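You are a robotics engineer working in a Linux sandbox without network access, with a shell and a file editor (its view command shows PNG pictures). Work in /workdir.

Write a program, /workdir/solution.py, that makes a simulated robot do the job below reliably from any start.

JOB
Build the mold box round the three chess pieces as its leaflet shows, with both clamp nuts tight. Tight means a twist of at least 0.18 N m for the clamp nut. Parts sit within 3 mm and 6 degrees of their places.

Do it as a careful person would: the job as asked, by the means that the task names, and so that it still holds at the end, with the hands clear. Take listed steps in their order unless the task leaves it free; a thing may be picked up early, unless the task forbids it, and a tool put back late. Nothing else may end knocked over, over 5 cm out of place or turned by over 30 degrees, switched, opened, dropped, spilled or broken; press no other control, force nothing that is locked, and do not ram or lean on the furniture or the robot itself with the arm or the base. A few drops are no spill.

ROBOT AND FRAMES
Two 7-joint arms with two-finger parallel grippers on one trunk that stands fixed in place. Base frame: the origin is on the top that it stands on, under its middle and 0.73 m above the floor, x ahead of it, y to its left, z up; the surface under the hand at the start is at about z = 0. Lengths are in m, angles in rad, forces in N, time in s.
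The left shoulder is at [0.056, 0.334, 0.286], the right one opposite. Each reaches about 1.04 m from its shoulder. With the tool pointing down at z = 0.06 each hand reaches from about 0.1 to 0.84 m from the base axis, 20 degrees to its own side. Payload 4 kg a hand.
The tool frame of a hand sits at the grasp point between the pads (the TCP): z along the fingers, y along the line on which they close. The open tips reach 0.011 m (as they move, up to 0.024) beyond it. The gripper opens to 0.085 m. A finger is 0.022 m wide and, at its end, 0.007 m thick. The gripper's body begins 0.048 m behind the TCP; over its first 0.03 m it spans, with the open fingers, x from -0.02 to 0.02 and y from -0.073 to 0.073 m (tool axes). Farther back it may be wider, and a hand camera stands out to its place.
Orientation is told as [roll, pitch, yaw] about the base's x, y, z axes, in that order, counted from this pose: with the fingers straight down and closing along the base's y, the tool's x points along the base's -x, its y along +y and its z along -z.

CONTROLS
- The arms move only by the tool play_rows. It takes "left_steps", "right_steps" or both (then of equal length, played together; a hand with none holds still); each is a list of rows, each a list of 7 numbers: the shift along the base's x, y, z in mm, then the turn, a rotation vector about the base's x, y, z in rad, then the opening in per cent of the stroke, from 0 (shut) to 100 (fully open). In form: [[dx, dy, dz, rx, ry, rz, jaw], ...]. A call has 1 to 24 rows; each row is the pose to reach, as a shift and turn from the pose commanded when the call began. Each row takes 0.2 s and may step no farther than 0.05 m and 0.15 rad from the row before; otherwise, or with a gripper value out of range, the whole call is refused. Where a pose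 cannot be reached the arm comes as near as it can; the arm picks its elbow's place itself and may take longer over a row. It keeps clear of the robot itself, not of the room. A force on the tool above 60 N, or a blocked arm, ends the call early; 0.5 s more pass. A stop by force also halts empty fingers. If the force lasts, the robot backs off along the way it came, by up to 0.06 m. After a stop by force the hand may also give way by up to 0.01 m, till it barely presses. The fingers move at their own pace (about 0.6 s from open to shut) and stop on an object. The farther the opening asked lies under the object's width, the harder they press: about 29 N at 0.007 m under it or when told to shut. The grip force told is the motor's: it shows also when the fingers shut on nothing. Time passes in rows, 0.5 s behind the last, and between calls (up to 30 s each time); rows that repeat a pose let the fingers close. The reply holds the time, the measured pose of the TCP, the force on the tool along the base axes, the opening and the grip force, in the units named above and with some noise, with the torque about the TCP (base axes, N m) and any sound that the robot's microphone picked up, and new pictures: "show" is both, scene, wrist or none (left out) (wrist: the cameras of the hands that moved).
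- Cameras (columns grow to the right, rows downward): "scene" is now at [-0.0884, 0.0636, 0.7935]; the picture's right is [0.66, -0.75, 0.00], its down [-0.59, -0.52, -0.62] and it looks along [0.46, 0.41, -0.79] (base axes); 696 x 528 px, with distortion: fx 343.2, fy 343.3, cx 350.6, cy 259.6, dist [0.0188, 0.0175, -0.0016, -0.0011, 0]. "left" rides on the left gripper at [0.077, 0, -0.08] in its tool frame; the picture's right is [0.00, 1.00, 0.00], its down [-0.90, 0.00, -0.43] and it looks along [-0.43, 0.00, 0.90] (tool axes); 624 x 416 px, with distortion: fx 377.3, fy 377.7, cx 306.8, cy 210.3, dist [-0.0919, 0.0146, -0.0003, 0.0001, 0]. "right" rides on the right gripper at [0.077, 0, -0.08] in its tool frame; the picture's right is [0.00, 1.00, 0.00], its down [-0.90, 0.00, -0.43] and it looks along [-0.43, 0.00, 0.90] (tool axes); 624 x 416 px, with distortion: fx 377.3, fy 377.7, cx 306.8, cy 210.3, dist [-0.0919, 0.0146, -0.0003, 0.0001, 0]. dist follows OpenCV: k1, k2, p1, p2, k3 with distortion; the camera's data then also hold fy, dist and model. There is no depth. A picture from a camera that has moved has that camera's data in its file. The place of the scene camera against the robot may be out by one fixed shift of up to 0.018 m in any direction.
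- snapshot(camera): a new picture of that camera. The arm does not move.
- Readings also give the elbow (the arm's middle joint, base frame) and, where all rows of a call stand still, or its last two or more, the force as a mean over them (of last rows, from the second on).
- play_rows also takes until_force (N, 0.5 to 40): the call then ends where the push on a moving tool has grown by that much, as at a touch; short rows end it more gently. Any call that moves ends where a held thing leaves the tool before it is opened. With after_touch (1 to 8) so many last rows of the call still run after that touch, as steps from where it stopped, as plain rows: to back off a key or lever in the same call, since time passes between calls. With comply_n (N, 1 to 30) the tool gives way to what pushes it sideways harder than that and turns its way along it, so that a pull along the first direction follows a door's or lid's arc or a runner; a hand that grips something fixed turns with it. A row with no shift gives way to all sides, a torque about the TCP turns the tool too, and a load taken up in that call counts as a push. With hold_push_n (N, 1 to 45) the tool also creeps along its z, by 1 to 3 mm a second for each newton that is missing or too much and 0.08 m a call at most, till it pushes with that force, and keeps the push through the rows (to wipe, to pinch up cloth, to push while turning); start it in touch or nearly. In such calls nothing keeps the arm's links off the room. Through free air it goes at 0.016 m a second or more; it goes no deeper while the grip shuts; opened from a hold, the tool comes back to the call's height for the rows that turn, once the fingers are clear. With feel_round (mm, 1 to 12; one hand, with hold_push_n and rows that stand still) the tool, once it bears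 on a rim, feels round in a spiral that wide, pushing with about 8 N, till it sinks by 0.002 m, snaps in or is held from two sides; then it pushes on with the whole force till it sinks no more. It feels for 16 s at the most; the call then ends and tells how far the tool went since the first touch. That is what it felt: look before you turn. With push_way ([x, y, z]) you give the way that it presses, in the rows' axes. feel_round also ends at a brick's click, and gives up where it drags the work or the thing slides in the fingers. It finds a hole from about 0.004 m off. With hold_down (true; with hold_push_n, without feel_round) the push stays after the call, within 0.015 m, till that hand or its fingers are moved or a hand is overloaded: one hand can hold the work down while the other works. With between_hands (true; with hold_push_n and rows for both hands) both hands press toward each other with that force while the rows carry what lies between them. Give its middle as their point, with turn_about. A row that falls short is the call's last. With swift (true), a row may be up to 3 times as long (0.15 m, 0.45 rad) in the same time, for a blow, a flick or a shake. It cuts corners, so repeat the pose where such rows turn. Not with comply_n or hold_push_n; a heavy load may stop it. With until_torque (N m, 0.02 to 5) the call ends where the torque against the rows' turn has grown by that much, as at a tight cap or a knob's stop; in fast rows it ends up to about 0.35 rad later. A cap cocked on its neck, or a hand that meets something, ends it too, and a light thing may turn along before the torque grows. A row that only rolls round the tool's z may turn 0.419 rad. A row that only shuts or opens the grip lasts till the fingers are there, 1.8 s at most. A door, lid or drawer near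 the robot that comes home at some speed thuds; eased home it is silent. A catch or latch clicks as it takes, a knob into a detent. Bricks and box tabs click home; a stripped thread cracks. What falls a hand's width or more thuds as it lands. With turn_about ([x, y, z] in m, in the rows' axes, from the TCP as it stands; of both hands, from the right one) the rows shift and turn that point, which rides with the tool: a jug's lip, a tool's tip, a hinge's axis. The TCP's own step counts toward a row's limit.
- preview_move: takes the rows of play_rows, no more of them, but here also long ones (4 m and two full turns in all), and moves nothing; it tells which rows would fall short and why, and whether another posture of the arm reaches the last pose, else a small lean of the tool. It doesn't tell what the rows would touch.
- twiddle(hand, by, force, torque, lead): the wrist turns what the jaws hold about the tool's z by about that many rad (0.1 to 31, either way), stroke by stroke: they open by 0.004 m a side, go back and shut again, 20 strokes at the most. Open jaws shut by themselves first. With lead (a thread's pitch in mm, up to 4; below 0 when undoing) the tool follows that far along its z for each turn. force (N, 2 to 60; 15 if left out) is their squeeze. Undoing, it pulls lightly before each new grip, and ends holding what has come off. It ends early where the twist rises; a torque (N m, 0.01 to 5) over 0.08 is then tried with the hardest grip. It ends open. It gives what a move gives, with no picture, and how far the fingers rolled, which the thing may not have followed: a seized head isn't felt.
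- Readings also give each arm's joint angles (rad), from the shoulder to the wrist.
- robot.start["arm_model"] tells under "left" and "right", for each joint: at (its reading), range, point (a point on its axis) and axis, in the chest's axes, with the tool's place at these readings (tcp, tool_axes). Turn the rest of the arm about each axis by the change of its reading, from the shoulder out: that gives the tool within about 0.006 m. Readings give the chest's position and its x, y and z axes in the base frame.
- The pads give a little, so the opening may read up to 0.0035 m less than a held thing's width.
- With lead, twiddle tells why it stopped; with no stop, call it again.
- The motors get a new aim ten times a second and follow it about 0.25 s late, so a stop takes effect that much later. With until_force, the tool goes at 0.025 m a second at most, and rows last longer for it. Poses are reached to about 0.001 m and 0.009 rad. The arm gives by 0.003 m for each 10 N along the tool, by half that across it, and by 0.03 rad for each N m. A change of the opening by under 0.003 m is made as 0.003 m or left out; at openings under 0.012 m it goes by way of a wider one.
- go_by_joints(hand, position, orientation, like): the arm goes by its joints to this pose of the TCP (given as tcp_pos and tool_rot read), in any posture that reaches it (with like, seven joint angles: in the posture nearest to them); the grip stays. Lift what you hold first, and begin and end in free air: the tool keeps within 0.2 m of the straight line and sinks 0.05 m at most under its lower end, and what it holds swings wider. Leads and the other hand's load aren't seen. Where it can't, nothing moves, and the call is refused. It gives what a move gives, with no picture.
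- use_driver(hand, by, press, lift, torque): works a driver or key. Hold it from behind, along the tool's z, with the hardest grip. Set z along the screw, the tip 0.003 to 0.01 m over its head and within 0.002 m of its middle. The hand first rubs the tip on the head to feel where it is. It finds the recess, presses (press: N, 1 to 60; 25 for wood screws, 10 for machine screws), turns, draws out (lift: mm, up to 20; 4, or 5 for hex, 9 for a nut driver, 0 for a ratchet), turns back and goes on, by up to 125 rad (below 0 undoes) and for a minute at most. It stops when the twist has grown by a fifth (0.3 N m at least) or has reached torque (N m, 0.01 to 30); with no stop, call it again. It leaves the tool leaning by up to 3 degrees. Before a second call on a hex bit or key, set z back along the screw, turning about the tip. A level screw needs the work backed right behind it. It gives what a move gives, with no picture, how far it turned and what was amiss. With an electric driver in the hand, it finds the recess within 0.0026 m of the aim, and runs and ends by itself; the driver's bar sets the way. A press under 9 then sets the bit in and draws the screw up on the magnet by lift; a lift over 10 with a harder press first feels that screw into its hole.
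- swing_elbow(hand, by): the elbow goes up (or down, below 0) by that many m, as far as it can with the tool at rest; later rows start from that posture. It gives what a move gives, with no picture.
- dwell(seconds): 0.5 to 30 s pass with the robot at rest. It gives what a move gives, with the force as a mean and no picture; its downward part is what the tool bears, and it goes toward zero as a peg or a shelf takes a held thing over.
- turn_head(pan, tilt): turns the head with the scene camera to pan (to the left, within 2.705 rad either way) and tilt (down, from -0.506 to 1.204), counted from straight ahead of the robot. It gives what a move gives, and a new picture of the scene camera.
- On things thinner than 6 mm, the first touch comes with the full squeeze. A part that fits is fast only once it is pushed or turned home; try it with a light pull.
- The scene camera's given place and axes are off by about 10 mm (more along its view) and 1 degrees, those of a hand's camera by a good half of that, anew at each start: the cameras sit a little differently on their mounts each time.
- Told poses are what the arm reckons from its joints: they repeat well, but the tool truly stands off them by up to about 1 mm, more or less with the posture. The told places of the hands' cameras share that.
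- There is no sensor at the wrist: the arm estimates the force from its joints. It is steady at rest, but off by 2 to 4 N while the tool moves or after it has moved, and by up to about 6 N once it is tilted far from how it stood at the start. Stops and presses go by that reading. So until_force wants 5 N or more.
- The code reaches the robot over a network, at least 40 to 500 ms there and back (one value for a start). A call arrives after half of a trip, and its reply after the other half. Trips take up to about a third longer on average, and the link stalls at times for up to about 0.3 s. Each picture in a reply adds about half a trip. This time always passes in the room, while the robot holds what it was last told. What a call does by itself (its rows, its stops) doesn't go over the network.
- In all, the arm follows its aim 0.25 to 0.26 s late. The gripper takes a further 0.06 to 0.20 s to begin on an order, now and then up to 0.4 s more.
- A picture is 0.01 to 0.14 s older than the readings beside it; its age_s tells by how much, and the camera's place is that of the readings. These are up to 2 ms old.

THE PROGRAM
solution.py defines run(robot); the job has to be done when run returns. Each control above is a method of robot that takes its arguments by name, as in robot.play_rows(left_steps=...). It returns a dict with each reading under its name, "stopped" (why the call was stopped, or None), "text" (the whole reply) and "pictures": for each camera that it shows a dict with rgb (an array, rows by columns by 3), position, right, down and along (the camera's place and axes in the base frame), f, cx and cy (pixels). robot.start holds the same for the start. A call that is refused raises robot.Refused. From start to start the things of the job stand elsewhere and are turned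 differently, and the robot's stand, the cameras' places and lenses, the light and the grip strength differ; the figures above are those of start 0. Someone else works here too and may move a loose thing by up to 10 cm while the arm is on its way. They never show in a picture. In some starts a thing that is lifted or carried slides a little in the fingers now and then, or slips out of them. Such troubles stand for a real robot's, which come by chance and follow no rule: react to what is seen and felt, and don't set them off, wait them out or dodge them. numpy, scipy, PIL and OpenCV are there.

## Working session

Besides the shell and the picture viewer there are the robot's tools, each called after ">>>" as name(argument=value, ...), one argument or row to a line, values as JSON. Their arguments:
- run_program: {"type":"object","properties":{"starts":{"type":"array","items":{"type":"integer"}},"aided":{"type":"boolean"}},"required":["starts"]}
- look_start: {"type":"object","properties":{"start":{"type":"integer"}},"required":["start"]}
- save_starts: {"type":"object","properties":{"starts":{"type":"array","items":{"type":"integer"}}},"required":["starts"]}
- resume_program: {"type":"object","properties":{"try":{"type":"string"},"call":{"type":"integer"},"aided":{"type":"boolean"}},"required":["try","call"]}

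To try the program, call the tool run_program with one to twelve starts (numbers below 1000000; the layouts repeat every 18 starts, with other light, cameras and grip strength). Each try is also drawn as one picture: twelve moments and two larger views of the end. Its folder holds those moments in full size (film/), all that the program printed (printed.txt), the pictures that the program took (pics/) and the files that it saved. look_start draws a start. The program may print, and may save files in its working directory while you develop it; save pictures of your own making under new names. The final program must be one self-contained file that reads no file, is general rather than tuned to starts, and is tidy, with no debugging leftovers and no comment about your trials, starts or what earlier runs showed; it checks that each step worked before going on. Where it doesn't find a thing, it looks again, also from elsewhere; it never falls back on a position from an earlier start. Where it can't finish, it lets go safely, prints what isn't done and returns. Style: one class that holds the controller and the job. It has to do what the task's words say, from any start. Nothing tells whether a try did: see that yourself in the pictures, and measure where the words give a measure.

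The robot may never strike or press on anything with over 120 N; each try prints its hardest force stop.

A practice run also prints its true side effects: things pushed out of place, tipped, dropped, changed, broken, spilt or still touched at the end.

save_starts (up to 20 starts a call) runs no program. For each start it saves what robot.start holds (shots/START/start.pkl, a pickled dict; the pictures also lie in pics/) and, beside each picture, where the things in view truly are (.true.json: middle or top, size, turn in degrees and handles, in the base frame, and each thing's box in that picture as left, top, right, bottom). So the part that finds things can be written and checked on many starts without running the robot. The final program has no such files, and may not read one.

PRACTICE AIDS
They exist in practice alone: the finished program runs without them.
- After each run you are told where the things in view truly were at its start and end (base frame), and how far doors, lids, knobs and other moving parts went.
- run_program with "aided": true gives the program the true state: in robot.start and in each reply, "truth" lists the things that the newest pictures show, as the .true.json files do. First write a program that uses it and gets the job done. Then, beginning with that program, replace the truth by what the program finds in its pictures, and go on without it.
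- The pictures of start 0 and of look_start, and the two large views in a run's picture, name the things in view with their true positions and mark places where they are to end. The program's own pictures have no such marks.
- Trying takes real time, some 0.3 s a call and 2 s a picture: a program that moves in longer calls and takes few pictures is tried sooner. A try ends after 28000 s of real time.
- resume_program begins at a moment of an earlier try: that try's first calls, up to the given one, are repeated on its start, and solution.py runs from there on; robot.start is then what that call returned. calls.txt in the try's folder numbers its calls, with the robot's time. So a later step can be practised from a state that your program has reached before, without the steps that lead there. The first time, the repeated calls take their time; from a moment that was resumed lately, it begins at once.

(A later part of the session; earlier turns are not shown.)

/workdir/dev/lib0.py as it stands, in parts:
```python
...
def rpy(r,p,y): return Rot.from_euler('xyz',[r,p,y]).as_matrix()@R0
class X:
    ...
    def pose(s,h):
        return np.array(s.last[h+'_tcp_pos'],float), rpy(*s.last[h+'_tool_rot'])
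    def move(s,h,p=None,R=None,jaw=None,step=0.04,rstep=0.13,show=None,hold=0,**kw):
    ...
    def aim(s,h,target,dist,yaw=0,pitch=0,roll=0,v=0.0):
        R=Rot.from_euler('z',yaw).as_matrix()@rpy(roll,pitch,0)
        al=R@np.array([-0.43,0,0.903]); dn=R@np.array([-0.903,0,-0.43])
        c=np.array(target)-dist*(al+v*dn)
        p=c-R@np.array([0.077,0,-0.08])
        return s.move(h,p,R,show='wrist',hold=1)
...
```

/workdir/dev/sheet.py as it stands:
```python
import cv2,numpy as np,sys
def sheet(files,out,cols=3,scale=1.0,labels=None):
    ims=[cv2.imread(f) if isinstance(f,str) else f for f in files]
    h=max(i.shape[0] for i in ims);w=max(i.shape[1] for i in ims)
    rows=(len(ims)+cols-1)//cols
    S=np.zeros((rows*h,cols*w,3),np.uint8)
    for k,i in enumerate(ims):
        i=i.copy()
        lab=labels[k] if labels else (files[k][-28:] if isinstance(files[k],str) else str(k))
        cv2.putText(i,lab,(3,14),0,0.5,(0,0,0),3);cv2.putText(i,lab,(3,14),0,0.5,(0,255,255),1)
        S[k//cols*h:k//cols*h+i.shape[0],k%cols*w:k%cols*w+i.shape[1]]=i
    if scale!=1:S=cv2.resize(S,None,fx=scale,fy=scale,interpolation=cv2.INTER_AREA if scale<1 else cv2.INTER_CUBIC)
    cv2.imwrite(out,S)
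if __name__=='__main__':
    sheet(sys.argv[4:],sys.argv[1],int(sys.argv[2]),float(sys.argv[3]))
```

View /workdir/v/a.png

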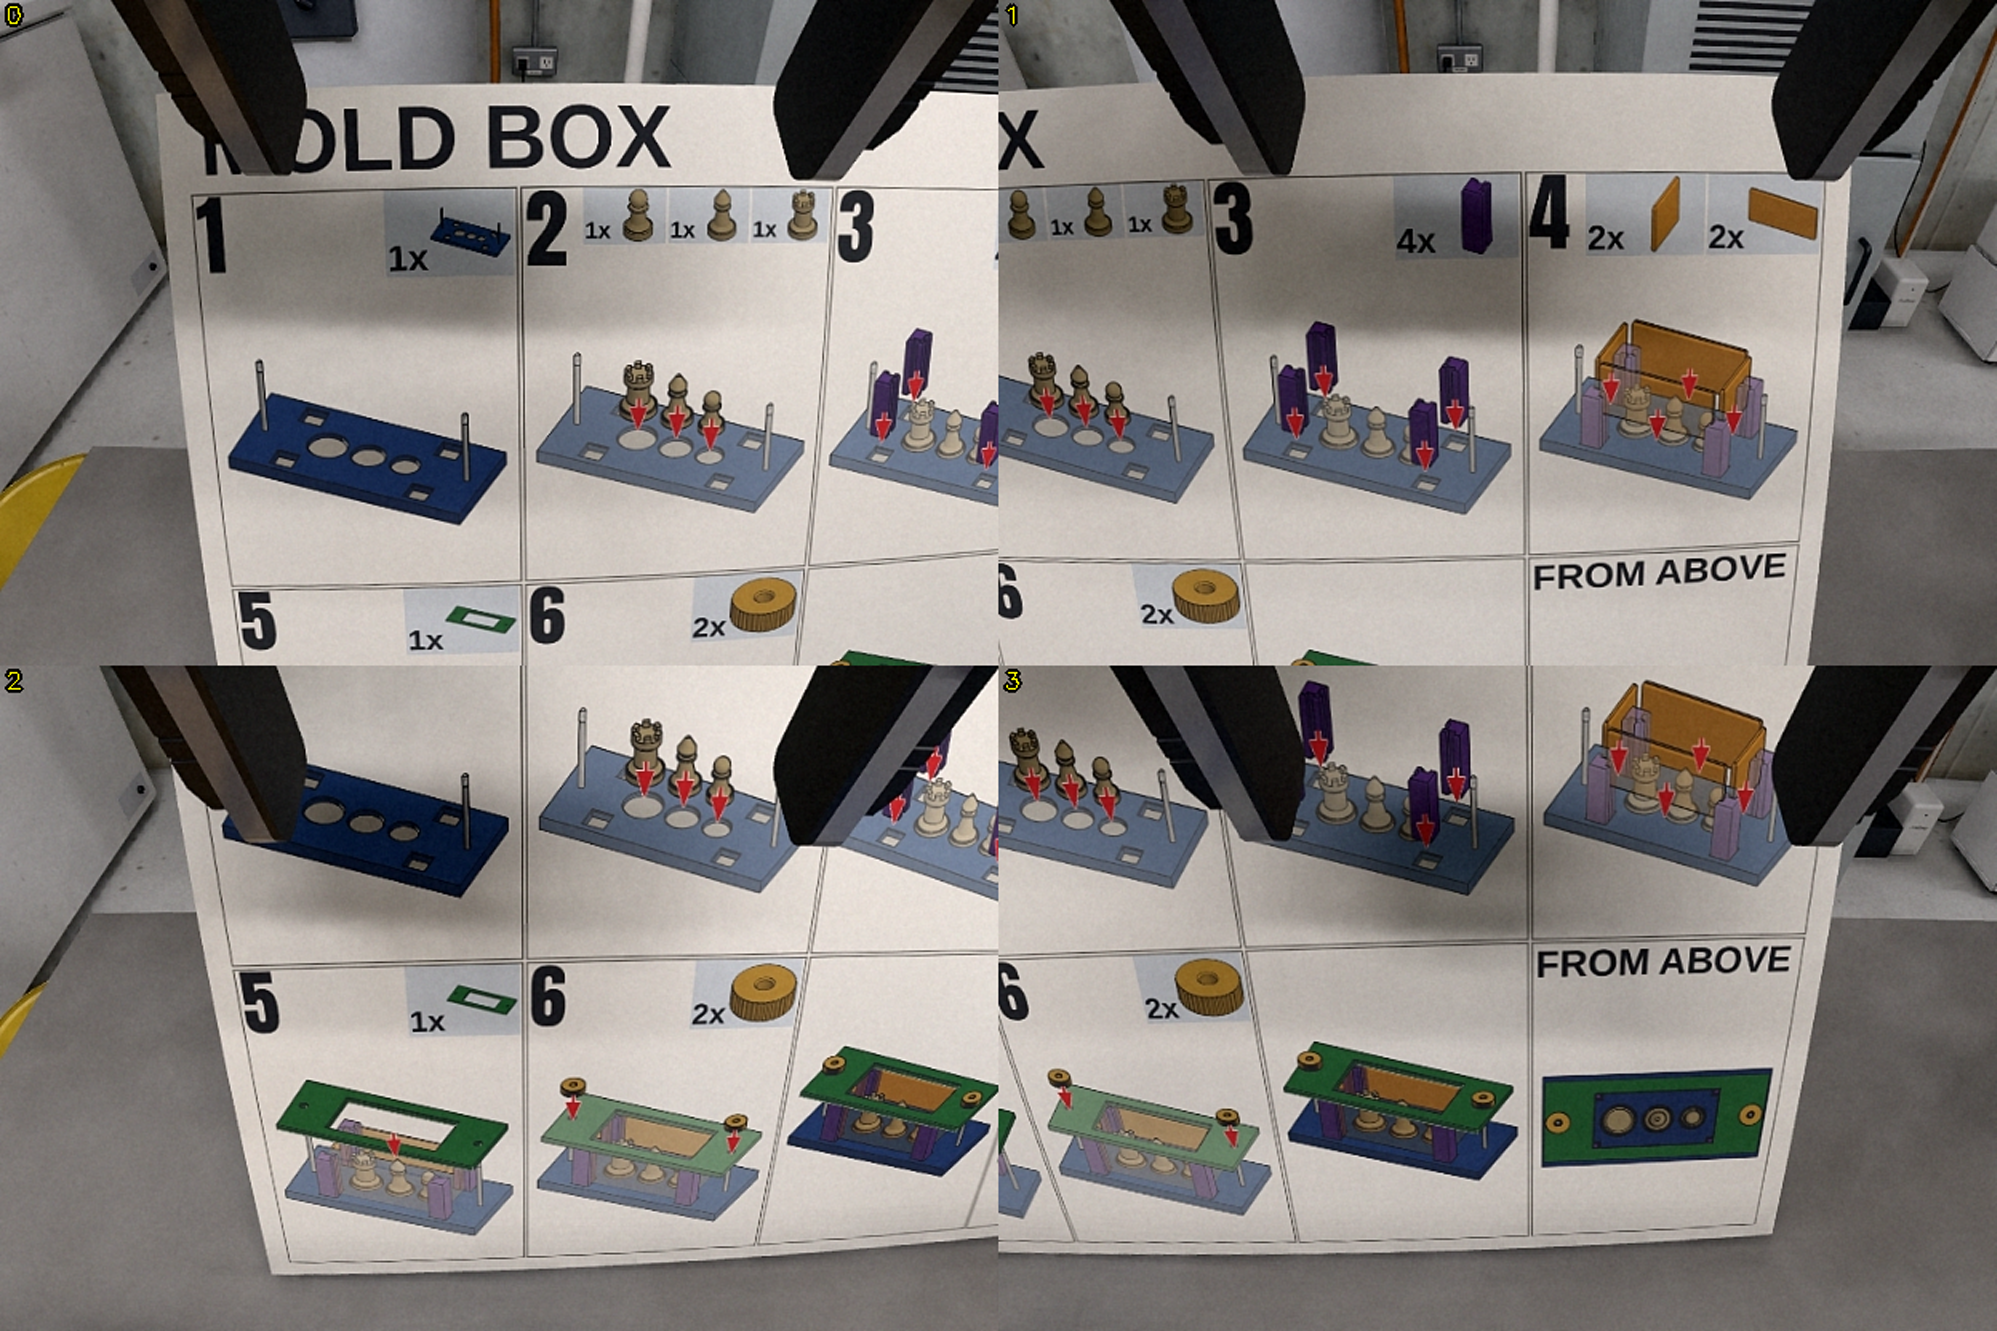

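View /workdir/v/b.png

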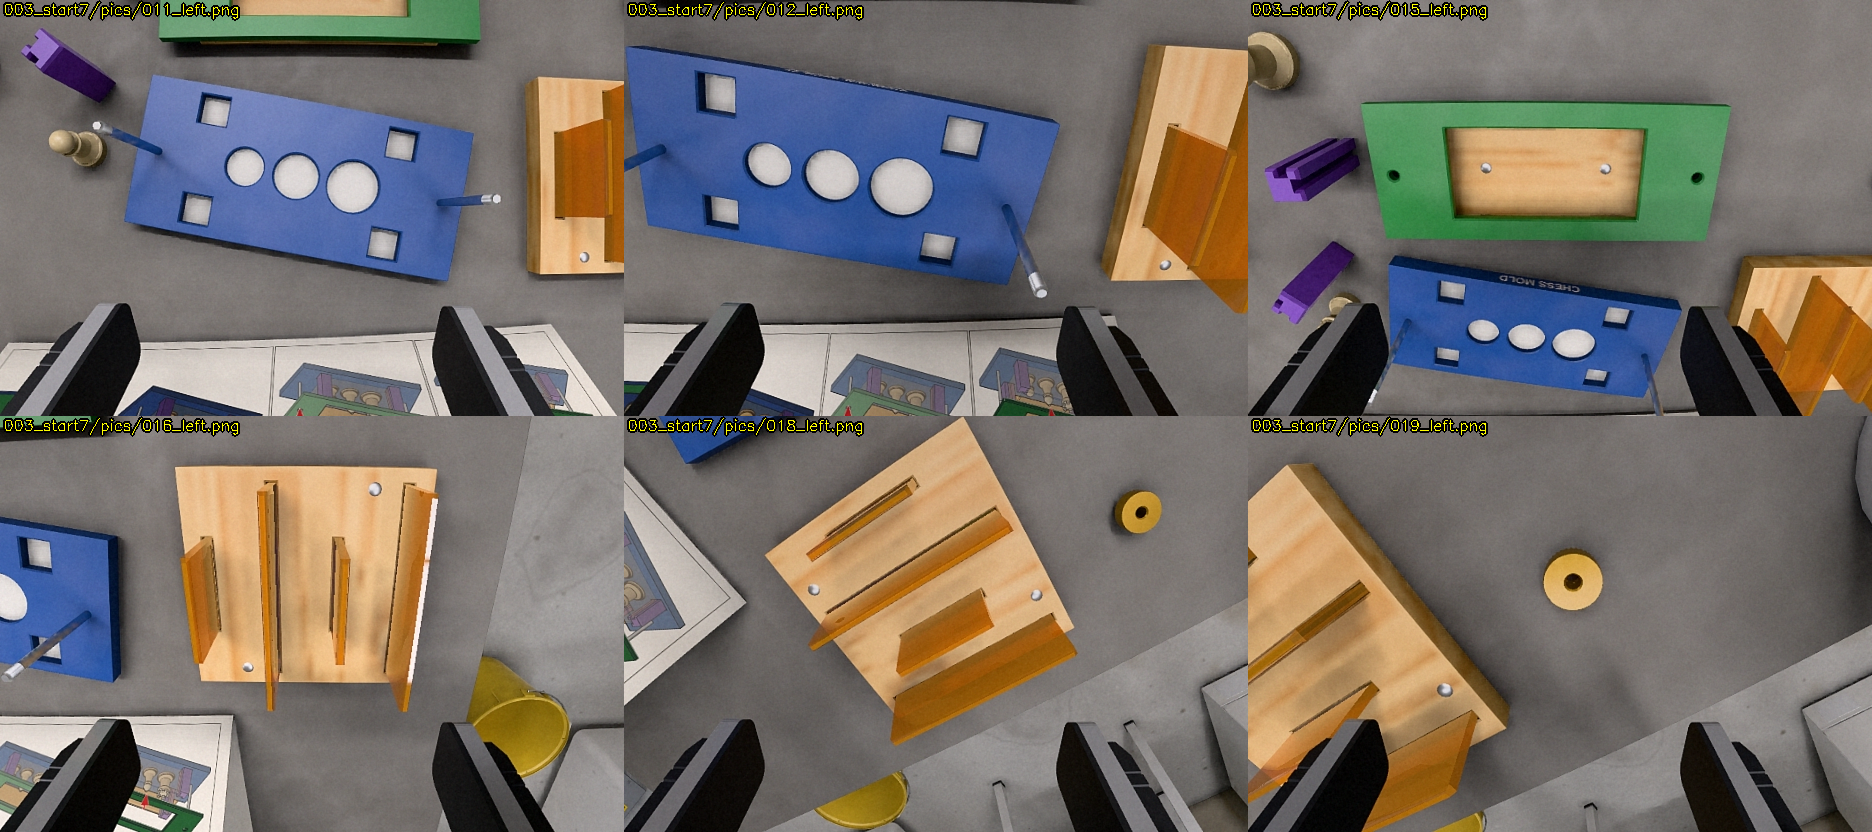

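View /workdir/v/c.png

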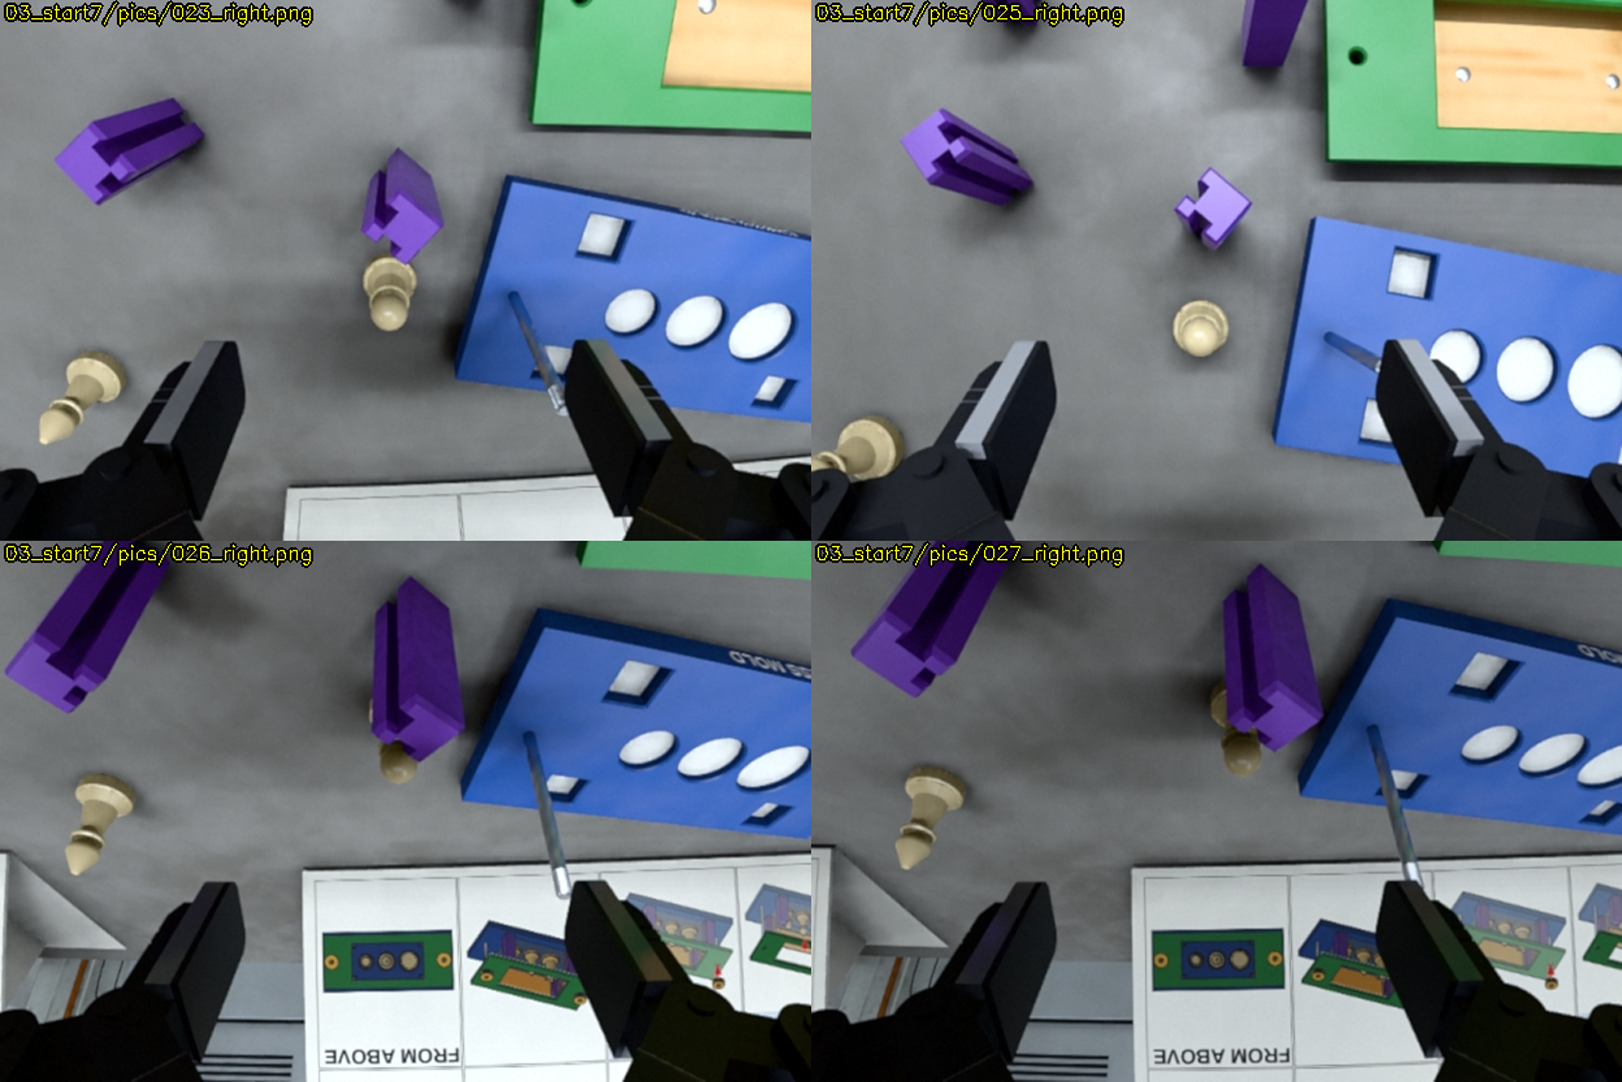

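```bash
cd /workdir; cat dev/lib0.py > solution.py; cat >> solution.py <<'E'
def run(robot):
    x=X(robot)
    log=[]
    def shot(h,*a,**k):
        r=x.aim(h,*a,**k); log.append(r)
    for rows in ([[0,0,-100,0,0,0,100],[-200,80,-200,0,0,0,100],[0,0,0,0,0,0,100]],
                 [[0,0,0,0,0,-2.0,100],[0,0,0,0,0,-4,100]],[[0,0,0,0,0,2.0,100],[0,0,0,0,0,4,100],[0,0,0,0,0,5.5,100]],[[0,-400,0,0,0,0,100]],[[0,0,-50,0,0,0,100]]):
        r=robot.preview_move(left_steps=rows); print('PREVIEW',{k:v for k,v in r.items() if k!='pictures'})
    x.move('right',[0.35,-0.55,0.35])
    B=np.array([0.378,0.015,0.012]); a=np.radians(-10)
    u=np.array([-np.sin(a),np.cos(a),0]); w=np.array([np.cos(a),np.sin(a),0])
    for yaw in (0,1.5,3.0):
        shot('left',B,0.27,pitch=0.2,yaw=yaw+a,v=-0.1)
    shot('left',B,0.3,pitch=-0.1,yaw=2.0+a,v=-0.1)
    shot('left',B+0.07*u,0.215,pitch=0.3,yaw=0.8+a,v=-0.15)
    shot('left',B+0.06*u+0.03*w,0.16,pitch=0.1,yaw=a,v=-0.2)
    x.move('left',[0.35,0.015,0.2])
    shot('left',B,0.15,pitch=0.0,yaw=a,v=-0.2)
    shot('left',B,0.17,pitch=-0.55,yaw=a,v=-0.2)
    x.move('left',[0.35,0.015,0.2])
    shot('left',B-0.1*u+[0,0,0.08],0.12,pitch=-0.1,yaw=a,v=-0.2)
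    shot('left',B-0.1*u+[0,0,0.06],0.14,pitch=-0.8,yaw=a,v=-0.1)
    x.move('left',[0.35,-0.05,0.2],rpy(0,0,0))
    P=np.array([0.305,-0.14,0.069])
    shot('left',P,0.125,pitch=0.3,yaw=0.,v=-0.2)
    shot('left',P,0.13,pitch=0.0,yaw=1.2,v=-0.2)
    shot('left',P-[0,0,0.03],0.15,pitch=-0.5,yaw=0.9,v=-0.1)
    x.move('left',[0.3,-0.12,0.2])
    shot('left',[0.155,-0.151,0.025],0.15,pitch=-0.6,yaw=-1.0,v=-0.1)
    shot('left',[0.155,-0.151,0.025],0.16,pitch=0,yaw=-1.0,v=-0.1)
    x.move('left',[0.3,-0.12,0.2])
    shot('left',[0.356,-0.145,0.025],0.15,pitch=-0.5,yaw=-1.0,v=-0.1)
    x.move('left',[0.35,-0.2,0.2])
    shot('left',[0.418,-0.313,0.025],0.15,pitch=-0.6,yaw=-1.0,v=-0.1)
    x.move('left',[0.3,-0.12,0.2],rpy(0,0,0))
    shot('left',[0.23,0.03,0.02],0.26,pitch=0.3,yaw=0,v=-0.1)
    shot('left',[0.23,0.03,0.02],0.26,pitch=0.1,yaw=-1.3,v=-0.1)
    shot('left',[0.23,-0.07,0.02],0.15,pitch=0.1,yaw=-1.3,v=-0.1)
    x.move('left',[0.3,-0.05,0.2])
    shot('left',[0.23,-0.02,0.02],0.17,pitch=-0.5,yaw=2.0,v=-0.1)
    x.move('left',[0.4,0.2,0.2],rpy(0,0,0))
    shot('left',[0.375,0.225,0.05],0.16,pitch=0.1,yaw=0,v=-0.2)
    shot('left',[0.375,0.225,0.05],0.17,pitch=-0.3,yaw=1.3,v=-0.2)
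    r=robot.go_by_joints(hand='left',position=[0.4,0.1,0.25],orientation=[0,0,0]); print('GBJ',r['text'])
    x.last=r; x.cmd['left']=x.pose('left')
    x.move('right',[0.3,-0.3,0.35])
    shot('right',[0.4,0.1,0.31],0.33,pitch=-0.9,yaw=1.57)
    x.move('left',R=rpy(0,0,1.57),jaw=10,hold=3)
    r=robot.snapshot(camera='right');log.append(r); print(r['text'])
    r=robot.snapshot(camera='left');log.append(r)
    pickle.dump(log,open('geo.pkl','wb'))
E
```

```text
(no output)
```

>>> run_program(
  starts=[7],
)

```text
start 7: the program ran to its end; ended at 86 s after 45 calls; force stops 0; side effects: none; picture: runs/004_start7/film.png
truly, at the start (base frame, m): mold base middle [0.378, 0.015, 0.049], turned -100.0 degrees; resin rook middle [0.155, -0.151, 0.025], turned 108.0 degrees; resin bishop middle [0.418, -0.313, 0.028], turned 27.0 degrees; resin pawn middle [0.356, -0.145, 0.022], turned 154.0 degrees; corner post middle [0.305, -0.14, 0.035], turned -131.0 degrees; corner post middle [0.195, -0.235, 0.035], turned -8.0 degrees; corner post middle [0.218, -0.114, 0.035], turned 91.0 degrees; corner post middle [0.282, -0.24, 0.035], turned 35.0 degrees; long wall middle [0.375, 0.325, 0.035], turned 0.0 degrees; long wall middle [0.375, 0.245, 0.035], turned 0.0 degrees; short wall middle [0.375, 0.285, 0.035], turned 0.0 degrees; short wall middle [0.375, 0.205, 0.035], turned 0.0 degrees; top frame middle [0.23, 0.03, 0.016], turned -90.0 degrees; clamp nut middle [0.106, -0.015, 0.007], turned -118.0 degrees; clamp nut middle [0.235, 0.293, 0.007], turned 151.0 degrees; leaflet middle [0.593, 0.002, 0.133], turned -88.0 degrees
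truly, at the end (base frame, m): mold base middle [0.385, 0.005, 0.049], turned -108.0 degrees; resin rook middle [0.155, -0.151, 0.025], turned 108.0 degrees; resin bishop middle [0.418, -0.313, 0.028], turned 27.0 degrees; resin pawn middle [0.356, -0.145, 0.022], turned 154.0 degrees; corner post middle [0.305, -0.14, 0.035], turned -131.0 degrees; corner post middle [0.195, -0.235, 0.035], turned -8.0 degrees; corner post middle [0.218, -0.114, 0.035], turned 91.0 degrees; corner post middle [0.282, -0.24, 0.035], turned 35.0 degrees; long wall middle [0.375, 0.325, 0.035], turned 0.0 degrees; long wall middle [0.375, 0.245, 0.035], turned 0.0 degrees; short wall middle [0.375, 0.285, 0.035], turned 0.0 degrees; short wall middle [0.375, 0.205, 0.035], turned 0.0 degrees; top frame middle [0.23, 0.03, 0.016], turned -90.0 degrees; clamp nut middle [0.106, -0.015, 0.007], turned -118.0 degrees; clamp nut middle [0.235, 0.293, 0.007], turned 151.0 degrees; leaflet middle [0.593, 0.002, 0.133], turned -88.0 degrees
001] J [0.171, 0.616, -0.939, 1.778, 0.248, 1.138, 1.97] w 0.0852 F [0.8, -0.3, -1.1]
left at [0.2311 0.025  0.1862] err mm [-0.3  0.1 -0.1] rot [0.002 0.003 0.001] J [0.269, 0.648, -1.243, 1.881, 0.632, 1.22, 2.688] w 0.0852 F [0.6, 0.5, 0.2]
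left at [ 0.2381 -0.1007  0.0782] err mm [-0.5  0.2 -0.8] rot [0.004 0.003 0.003] J [0.641, 0.962, -0.99, 1.614, 0.829, 1.162, 2.576] w 0.0852 F [-0.1, -0.6, 1.0]
left at [ 0.2997 -0.0496  0.2   ] err mm [-0.3  0.4  0. ] rot [-0.005  0.003  0.001] J [0.401, 0.778, -1.134, 1.538, 0.688, 1.386, 2.819] w 0.0852 F [0.6, 0.4, 0.2]
left at [ 0.2825 -0.0463  0.1749] err mm [43.4 -6.4 74.7] rot [ 0.229 -0.625  2.154] J [0.407, 1.48, -2.046, 1.546, 1.265, 2.047, 3.061] w 0.0852 F [1.6, 0.2, 0.2]
left at [ 0.2819 -0.0447  0.1748] err mm [-118.1 -244.7  -25.2] rot [-0.116  0.195 -2.016] J [0.403, 1.482, -2.047, 1.557, 1.264, 2.044, 3.061] w 0.0852 F [1.9, 0.4, 0.8]
left at [ 0.2846 -0.0392  0.1578] err mm [-135.1 -264.2   33.7] rot [-0.237  0.137 -1.994] J [0.384, 1.532, -2.061, 1.585, 1.29, 2.047, 3.058] w 0.0852 F [1.0, -1.2, -0.2]
left at [ 0.242  -0.0322  0.178 ] err mm [-134.9 -264.    33.6] rot [ 0.013  0.573 -1.934] J [0.456, 1.082, -1.538, 1.609, 0.96, 1.709, 1.792] w 0.0852 F [1.5, -0.3, -0.5]
GBJ t: 75.2
left_tcp_pos: [0.4004, 0.1006, 0.2498]
left_tool_rot: [0.0, -0.004, 0.0]
left_ft_force: [1.5, 0.6, -1.2]
left_moment: [-0.04, 0.28, -0.08]
left_gripper_width: 0.0852
left_grip_force: 0.0
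left_joint angles: [-0.058, 0.45, -0.939, 1.674, 0.387, 1.213, 2.171]
left_elbow: [0.2379, 0.3481, 0.6671]
right_tcp_pos: [0.3505, -0.5485, 0.3502]
right_tool_rot: [0.0, -0.002, -0.002]
right_ft_force: [0.5, 0.0, -2.2]
right_moment: [0.14, 0.14, 0.07]
right_gripper_width: 0.0852
right_grip_force: 0.0
right_joint angles: [-1.604, 0.653, -1.724, 1.559, 0.648, 1.672, 3.056]
right_elbow: [0.0391, -0.58, 0.624]
chest position: [-0.0001, -0.0, 0.2859]
chest axes: [[1.0, 0.0001, 0.0], [-0.0001, 1.0, 0.0], [0.0, 0.0, 1.0]]
head pan, tilt: [0.155, 1.101]
right at [ 0.3003 -0.3003  0.3495] err mm [ 0.3 -0.3 -0.5] rot [0.    0.002 0.   ] J [-1.543, 0.401, -2.112, 1.847, 0.342, 1.511, 2.513] w 0.0852 F [0.3, -1.5, -0.2]
right at [ 0.4    -0.1115  0.3948] err mm [ 0.2 -0.4  0.1] rot [0.001 0.    0.002] J [-0.452, 1.48, -2.627, 1.82, 1.129, 1.63, 3.061] w 0.0852 F [1.4, -0.7, -1.3]
left at [0.4001 0.0996 0.2498] err mm [-0.3 -1.   0. ] rot [-0.002  0.    -0.003] J [0.185, 0.353, -0.552, 1.679, 0.195, 1.166, 0.787] w 0.0088 F [1.7, 0.1, -0.8]
taken
```

```bash
cd /workdir; ls runs/004_start7; head -c 6500 runs/004_start7/printed.txt | cut -c1-700; ls runs/004_start7/pics/*.png | xargs -n1 basename | tr '\n' ' '
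```

```text
calls.txt
film
film.png
geo.pkl
pics
printed.txt
solution.py
PREVIEW {'stopped': None, 'text': 'left hand would fall short: row 2 (row 2: joint 4 at its end (1 is at the shoulder); short by 0.031 m and 0.0 rad; another posture of the arm reaches the last pose)', 'left hand would fall short': 'row 2 (row 2: joint 4 at its end (1 is at the shoulder); short by 0.031 m and 0.0 rad; another posture of the arm reaches the last pose)'}
PREVIEW {'stopped': None, 'text': 'left hand would fall short: row 1, 2 (row 1: joint 6, 7 at its end (1 is at the shoulder); short by 0.001 m and 0.559 rad; another posture of the arm reaches the last pose)', 'left hand would fall short': 'row 1, 2 (row 1: joint 6, 7 at its end (1 is at the shoulder); short by 0.001 m and 0.559 rad; another posture of the arm reaches the last pose)'}
PREVIEW {'stopped': None, 'text': 'every row is in reach', 'every row is in reach': ''}
PREVIEW {'stopped': None, 'text': 'left hand would fall short: row 1 (row 1: the arm would meet the other arm; short by 0.077 m and 0.0 rad; no clear posture reaches the last pose from here; it does with the tool turned by [-0.524, 0.0, 0.0] rad about the base axes)', 'left hand would fall short': 'row 1 (row 1: the arm would meet the other arm; short by 0.077 m and 0.0 rad; no clear posture reaches the last pose from here; it does with the tool turned by [-0.524, 0.0, 0.0] rad about the base axes)'}
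PREVIEW {'stopped': None, 'text': 'every row is in reach', 'every row is in reach': ''}
right at [ 0.3508 -0.5487  0.3506] err mm [0.8 1.3 0.6] rot [0. 0. 0.] J [-1.6, 0.651, -1.723, 1.557, 0.648, 1.672, 3.058] w 0.0852 F [0.7, -0.4, -2.5]
left at [0.3983 0.0117 0.1862] err mm [ 0.2  0.2 -0.6] rot [-0.001 -0.003 -0.001] J [0.127, 0.885, -1.138, 1.422, 0.627, 1.431, 2.051] w 0.0852 F [1.3, 0.8, 0.8]
left at [0.383  0.0352 0.1873] err mm [0.  0.4 0.5] rot [-0.002 -0.001  0.003] J [0.012, 0.536, -0.866, 1.798, 0.295, 0.887, 0.855] w 0.0852 F [0.4, -0.5, 0.1]
left at [0.3587 0.0219 0.187 ] err mm [0.1 0.6 0.2] rot [0.002 0.    0.001] J [0.639, 0.335, -0.304, 1.92, 0.311, 0.761, -0.812] w 0.0852 F [-1.0, -0.1, -0.5]
left at [ 0.3896 -0.0283  0.2116] err mm [ 0.2  0.4 -0.7] rot [-0.002 -0.001  0.001] J [0.52, 0.635, -0.581, 1.393, 0.374, 1.314, 0.176] w 0.0852 F [-0.2, 0.5, -1.4]
left at [0.4314 0.1146 0.1303] err mm [-0.   0.9  0. ] rot [-0.002 -0.     0.001] J [-0.236, 0.853, -1.012, 1.669, 0.464, 1.089, 1.651] w 0.0852 F [-0.3, 0.1, -0.7]
left at [0.4617 0.0612 0.086 ] err mm [-0.3  0.1 -0.1] rot [-0.003  0.002  0.002] J [0.019, 0.99, -1.031, 1.557, 0.813, 1.182, 2.094] w 0.0852 F [0.6, -0.3, 0.4]
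left at [0.3497 0.0153 0.2003] err mm [-0.3  0.3  0.3] rot [-0.004 -0.003  0.002] J [0.108, 0.738, -1.171, 1.632, 0.613, 1.286, 1.925] w 0.0852 F [-0.4, 0.8, -1.8]
left at [0.4168 0.0083 0.0798] err mm [-0.2  0.2 -0.5] rot [ 0.002 -0.002 -0.001] J [0.173, 0.925, -0.986, 1.677, 0.883, 1.045, 1.861] w 0.0852 F [0.7, 0.4, 0.1]
left at [0.3615 0.018  0.1051] err mm [-0.2  0.1 -0.1] rot [-0.005 -0.001  0.003] J [0.733, 0.543, -0.492, 2.25, 1.546, 0.684, 0.787] w 0.0852 F [1.4, 1.0, -0.7]
left at [0.3496 0.0157 0.1998] err mm [-0.4  0.7 -0.2] rot [-0.005 -0.001  0.003] J [0.625, 0.307, -0.63, 2.138, 1.068, 0.752, 1.29] w 0.0852 F [-0.4, 0.7, -0.7]
left at [ 0.4031 -0.0903  0.1349] err mm [ 0.1  0.6 -0.3] rot [ 0.001 -0.003  0.001] J [0.511, 0.792, -0.745, 1.482, 0.686, 1.061, 1.89] w 0.0852 F [-0.2, -0.2, 0.0]
left at [ 0.3436 -0.0805  0.1295] err mm [-0.2  0.  -0.2] rot [ 0.001 -0.001  0.001] J [1.395, 0.616, 0.0, 2.08, 1.454, 0.747, 0.639] w 0.0852 F [-0.5, 0.8, -0.4]
left at [ 0.35   -0.0497  0.2003] err mm [0.  0.3 0.3] rot [ 0.002 -0.003  0.003] J [0.497, 0.593, -0.682, 1.543, 0.4, 1.148, 1.876] w 0.0852 F [0.6, 0.6, 0.1]
left at [ 0.3604 -0.1399  0.1074] err mm [-1.3  0.1 10.3] rot [ 0.023 -0.003  0.002] J [0.597, 1.021, -0.677, 1.091, 0.326, 1.346, 1.984] w 0.0856 F [-4.4, 5.9, 19.4]
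left at [ 0.3207 -0.0981  0.1176] err mm [-0.5  0.4  0. ] rot [-0.002 -0.005  0.001] J [0.846, 0.67, -0.286, 1.585, 0.227, 0.916, 0.73] w 0.0852 F [1.2, -0.5, -0.7]
left at [ 0.3006 -0.1457  0.1062] err mm [-0.2 -0.4  0.4] rot [-0.001 -0.003  0.002] J [1.253, 0.942, -0.152, 1.159, 0.51, 1.414, 0.698] w 0.0852 F [0.6, 1.2, -0.1]
left at [ 0.2995 -0.1194  0.2005] err mm [-0.5  0.6  0.5] rot [-0.003 -0.002  0.   ] J [1.229, 0.777, -0.171, 1.182, 0.496, 1.543, 0.766] w 0.0852 F [0.2, 1.0, 1.0]
left at [ 0.1477 -0.139   0.0899] err mm [-0.   0.7 -0.9] rot [ 0.002 -0.003  0.001] J [1.339, 0.59, -0.34, 2.25, 1.944, 0.545, 0.707] w 0.0852 F [0.2, 1.6, -0.1]
left at [ 0.1669 -0.1695  0.0959] err mm [-0.3  0.6 -0.5] rot [-0.005  0.002 -0.002] J [0.93, 0.838, -0.75, 1.559, 0.644, 1.0, 2.274] w 0.0852 F [-0.7, 0.4, -1.3]
left at [ 0.3001 -0.1193  0.2001] err mm [0.1 0.7 0.1] rot [-0.002 -0.001 -0.002] J [0.606, 0.719, -0.859, 1.424, 0.553, 1.248, 2.628] w 0.0852 F [1.2, 0.4, -1.3]
left at [ 0.3522 -0.1392  0.0913] err mm [-0.1  0.1 -0.5] rot [-0.001  0.003  0.002] J [0.656, 0.681, -0.518, 1.97, 1.47, 0.312, 1.766] w 0.0852 F [-0.6, 1.1, -1.2]
left at [ 0.3495 -0.1997  0.2   ] err mm [-0.5  0.3  0. ] rot [0.001 0.003 0.002] J [0.555, 0.665, -0.86, 1.672, 0.99, 0.693, 2.269] w 0.0852 F [-0.9, 2.0, -0.8]
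left at [ 0.4108 -0.3015  0.0898] err mm [ 0.1  0.2 -1. ] rot [-0.001 -0.001  0.   ] J [0.756, 0.958, -0.606, 1.447, 1.281, 0.49, 2.082] w 0.0852 F [-1.0, 1.0, 0.6]
left at [ 0.2997 -0.1199  0.2007] err mm [-0.3  0.1  0.7] rot [-0.005 -0.005 -0.002] J [0.651, 0.682, -0.763, 1.429, 0.489, 1.216, 1.676] w 0.0852 F [-0.4, -0.6, -0.7]
left at [0.2673 0.0301 0.1819] err mm [-0.9  0.1  0. ] rot [-0.002 -0.     0.001] J [0.171, 0.616, -0.939, 1.778, 0.248, 1.138, 1.97] w 0.0852 F [0.8, -0.3, -1.1]
left at [0.2311 0.025  0.1862] err mm [-0.3  0.1 -0.1] rot [0.002 0.003 0.001] J [0.269, 0.648, -1.243, 1.881, 0.632, 1.22, 2.688] w 0.0852 F [0.6, 0.5, 0.2]
left at [ 0.2381 -0.1007  0.0782] err mm [-0.5  0.2 -0.8] rot [0.004 0.003 0.003] J [0.641, 0.962, -0.99, 1.614, 0.829, 1.162, 2.576] w 0.0852 F [-0.1, -0.6, 1.0]
left at [ 0.2997 -0.0496  0.2   ] err mm [-0.3  0.4  0. ] rot [-0.005  0.003  0.001] J [0.401, 0.778, -1.134, 1.538, 0.688, 1.386, 2.819] w 0.0852 F [0.6, 0.4, 0.2]
left at [ 0.2825 -0.0463  0.1749] err mm [43.4 -6.4 74.7] rot [ 0.229 -0.625  2.154] J [0.407, 1.48, -2.046, 1.546, 1.265, 2.047, 3.061] w 0.0852 F [1.6, 0.2, 0.2]
left at [ 0.2819 -0.0447  0.1748] err mm [-118.1 -244.7  -25.2] rot [-0.116  0.195 -2.016] J [0.403, 1.482, -2.047, 1.557, 1.264, 2.044, 3.061] w 0.0852 F [1.9, 0.4, 0.8
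000_left.png 000_right.png 000_scene.png 007_left.png 009_left.png 010_left.png 012_left.png 013_left.png 015_left.png 017_left.png 019_left.png 021_left.png 022_left.png 025_left.png 026_left.png 028_left.png 030_left.png 032_left.png 034_left.png 037_left.png 040_left.png 041_left.png 042_left.png 046_left.png 049_left.png 050_left.png 054_right.png 057_right.png 058_left.png 
```

```bash
cd /workdir; python3 - <<'E'
import sys; sys.path.insert(0,'dev')
from sheet import *
P='runs/004_start7/pics/'
def crop(n,x0,y0,x1,y1,s=3,c='left'):
    return cv2.resize(cv2.imread(P+f'{n:03d}_{c}.png')[y0:y1,x0:x1],None,fx=s,fy=s,interpolation=cv2.INTER_CUBIC)
sheet([P+f'{n:03d}_left.png' for n in (15,17,19,21,22,25,26,28,30,32,34,37)],'v/a.png',3,1.0)
sheet([P+f'{n:03d}_right.png' for n in (54,57)]+[P+'058_left.png',P+'042_left.png'],'v/b.png',2,1.3)
E
```

```text
(no output)
```

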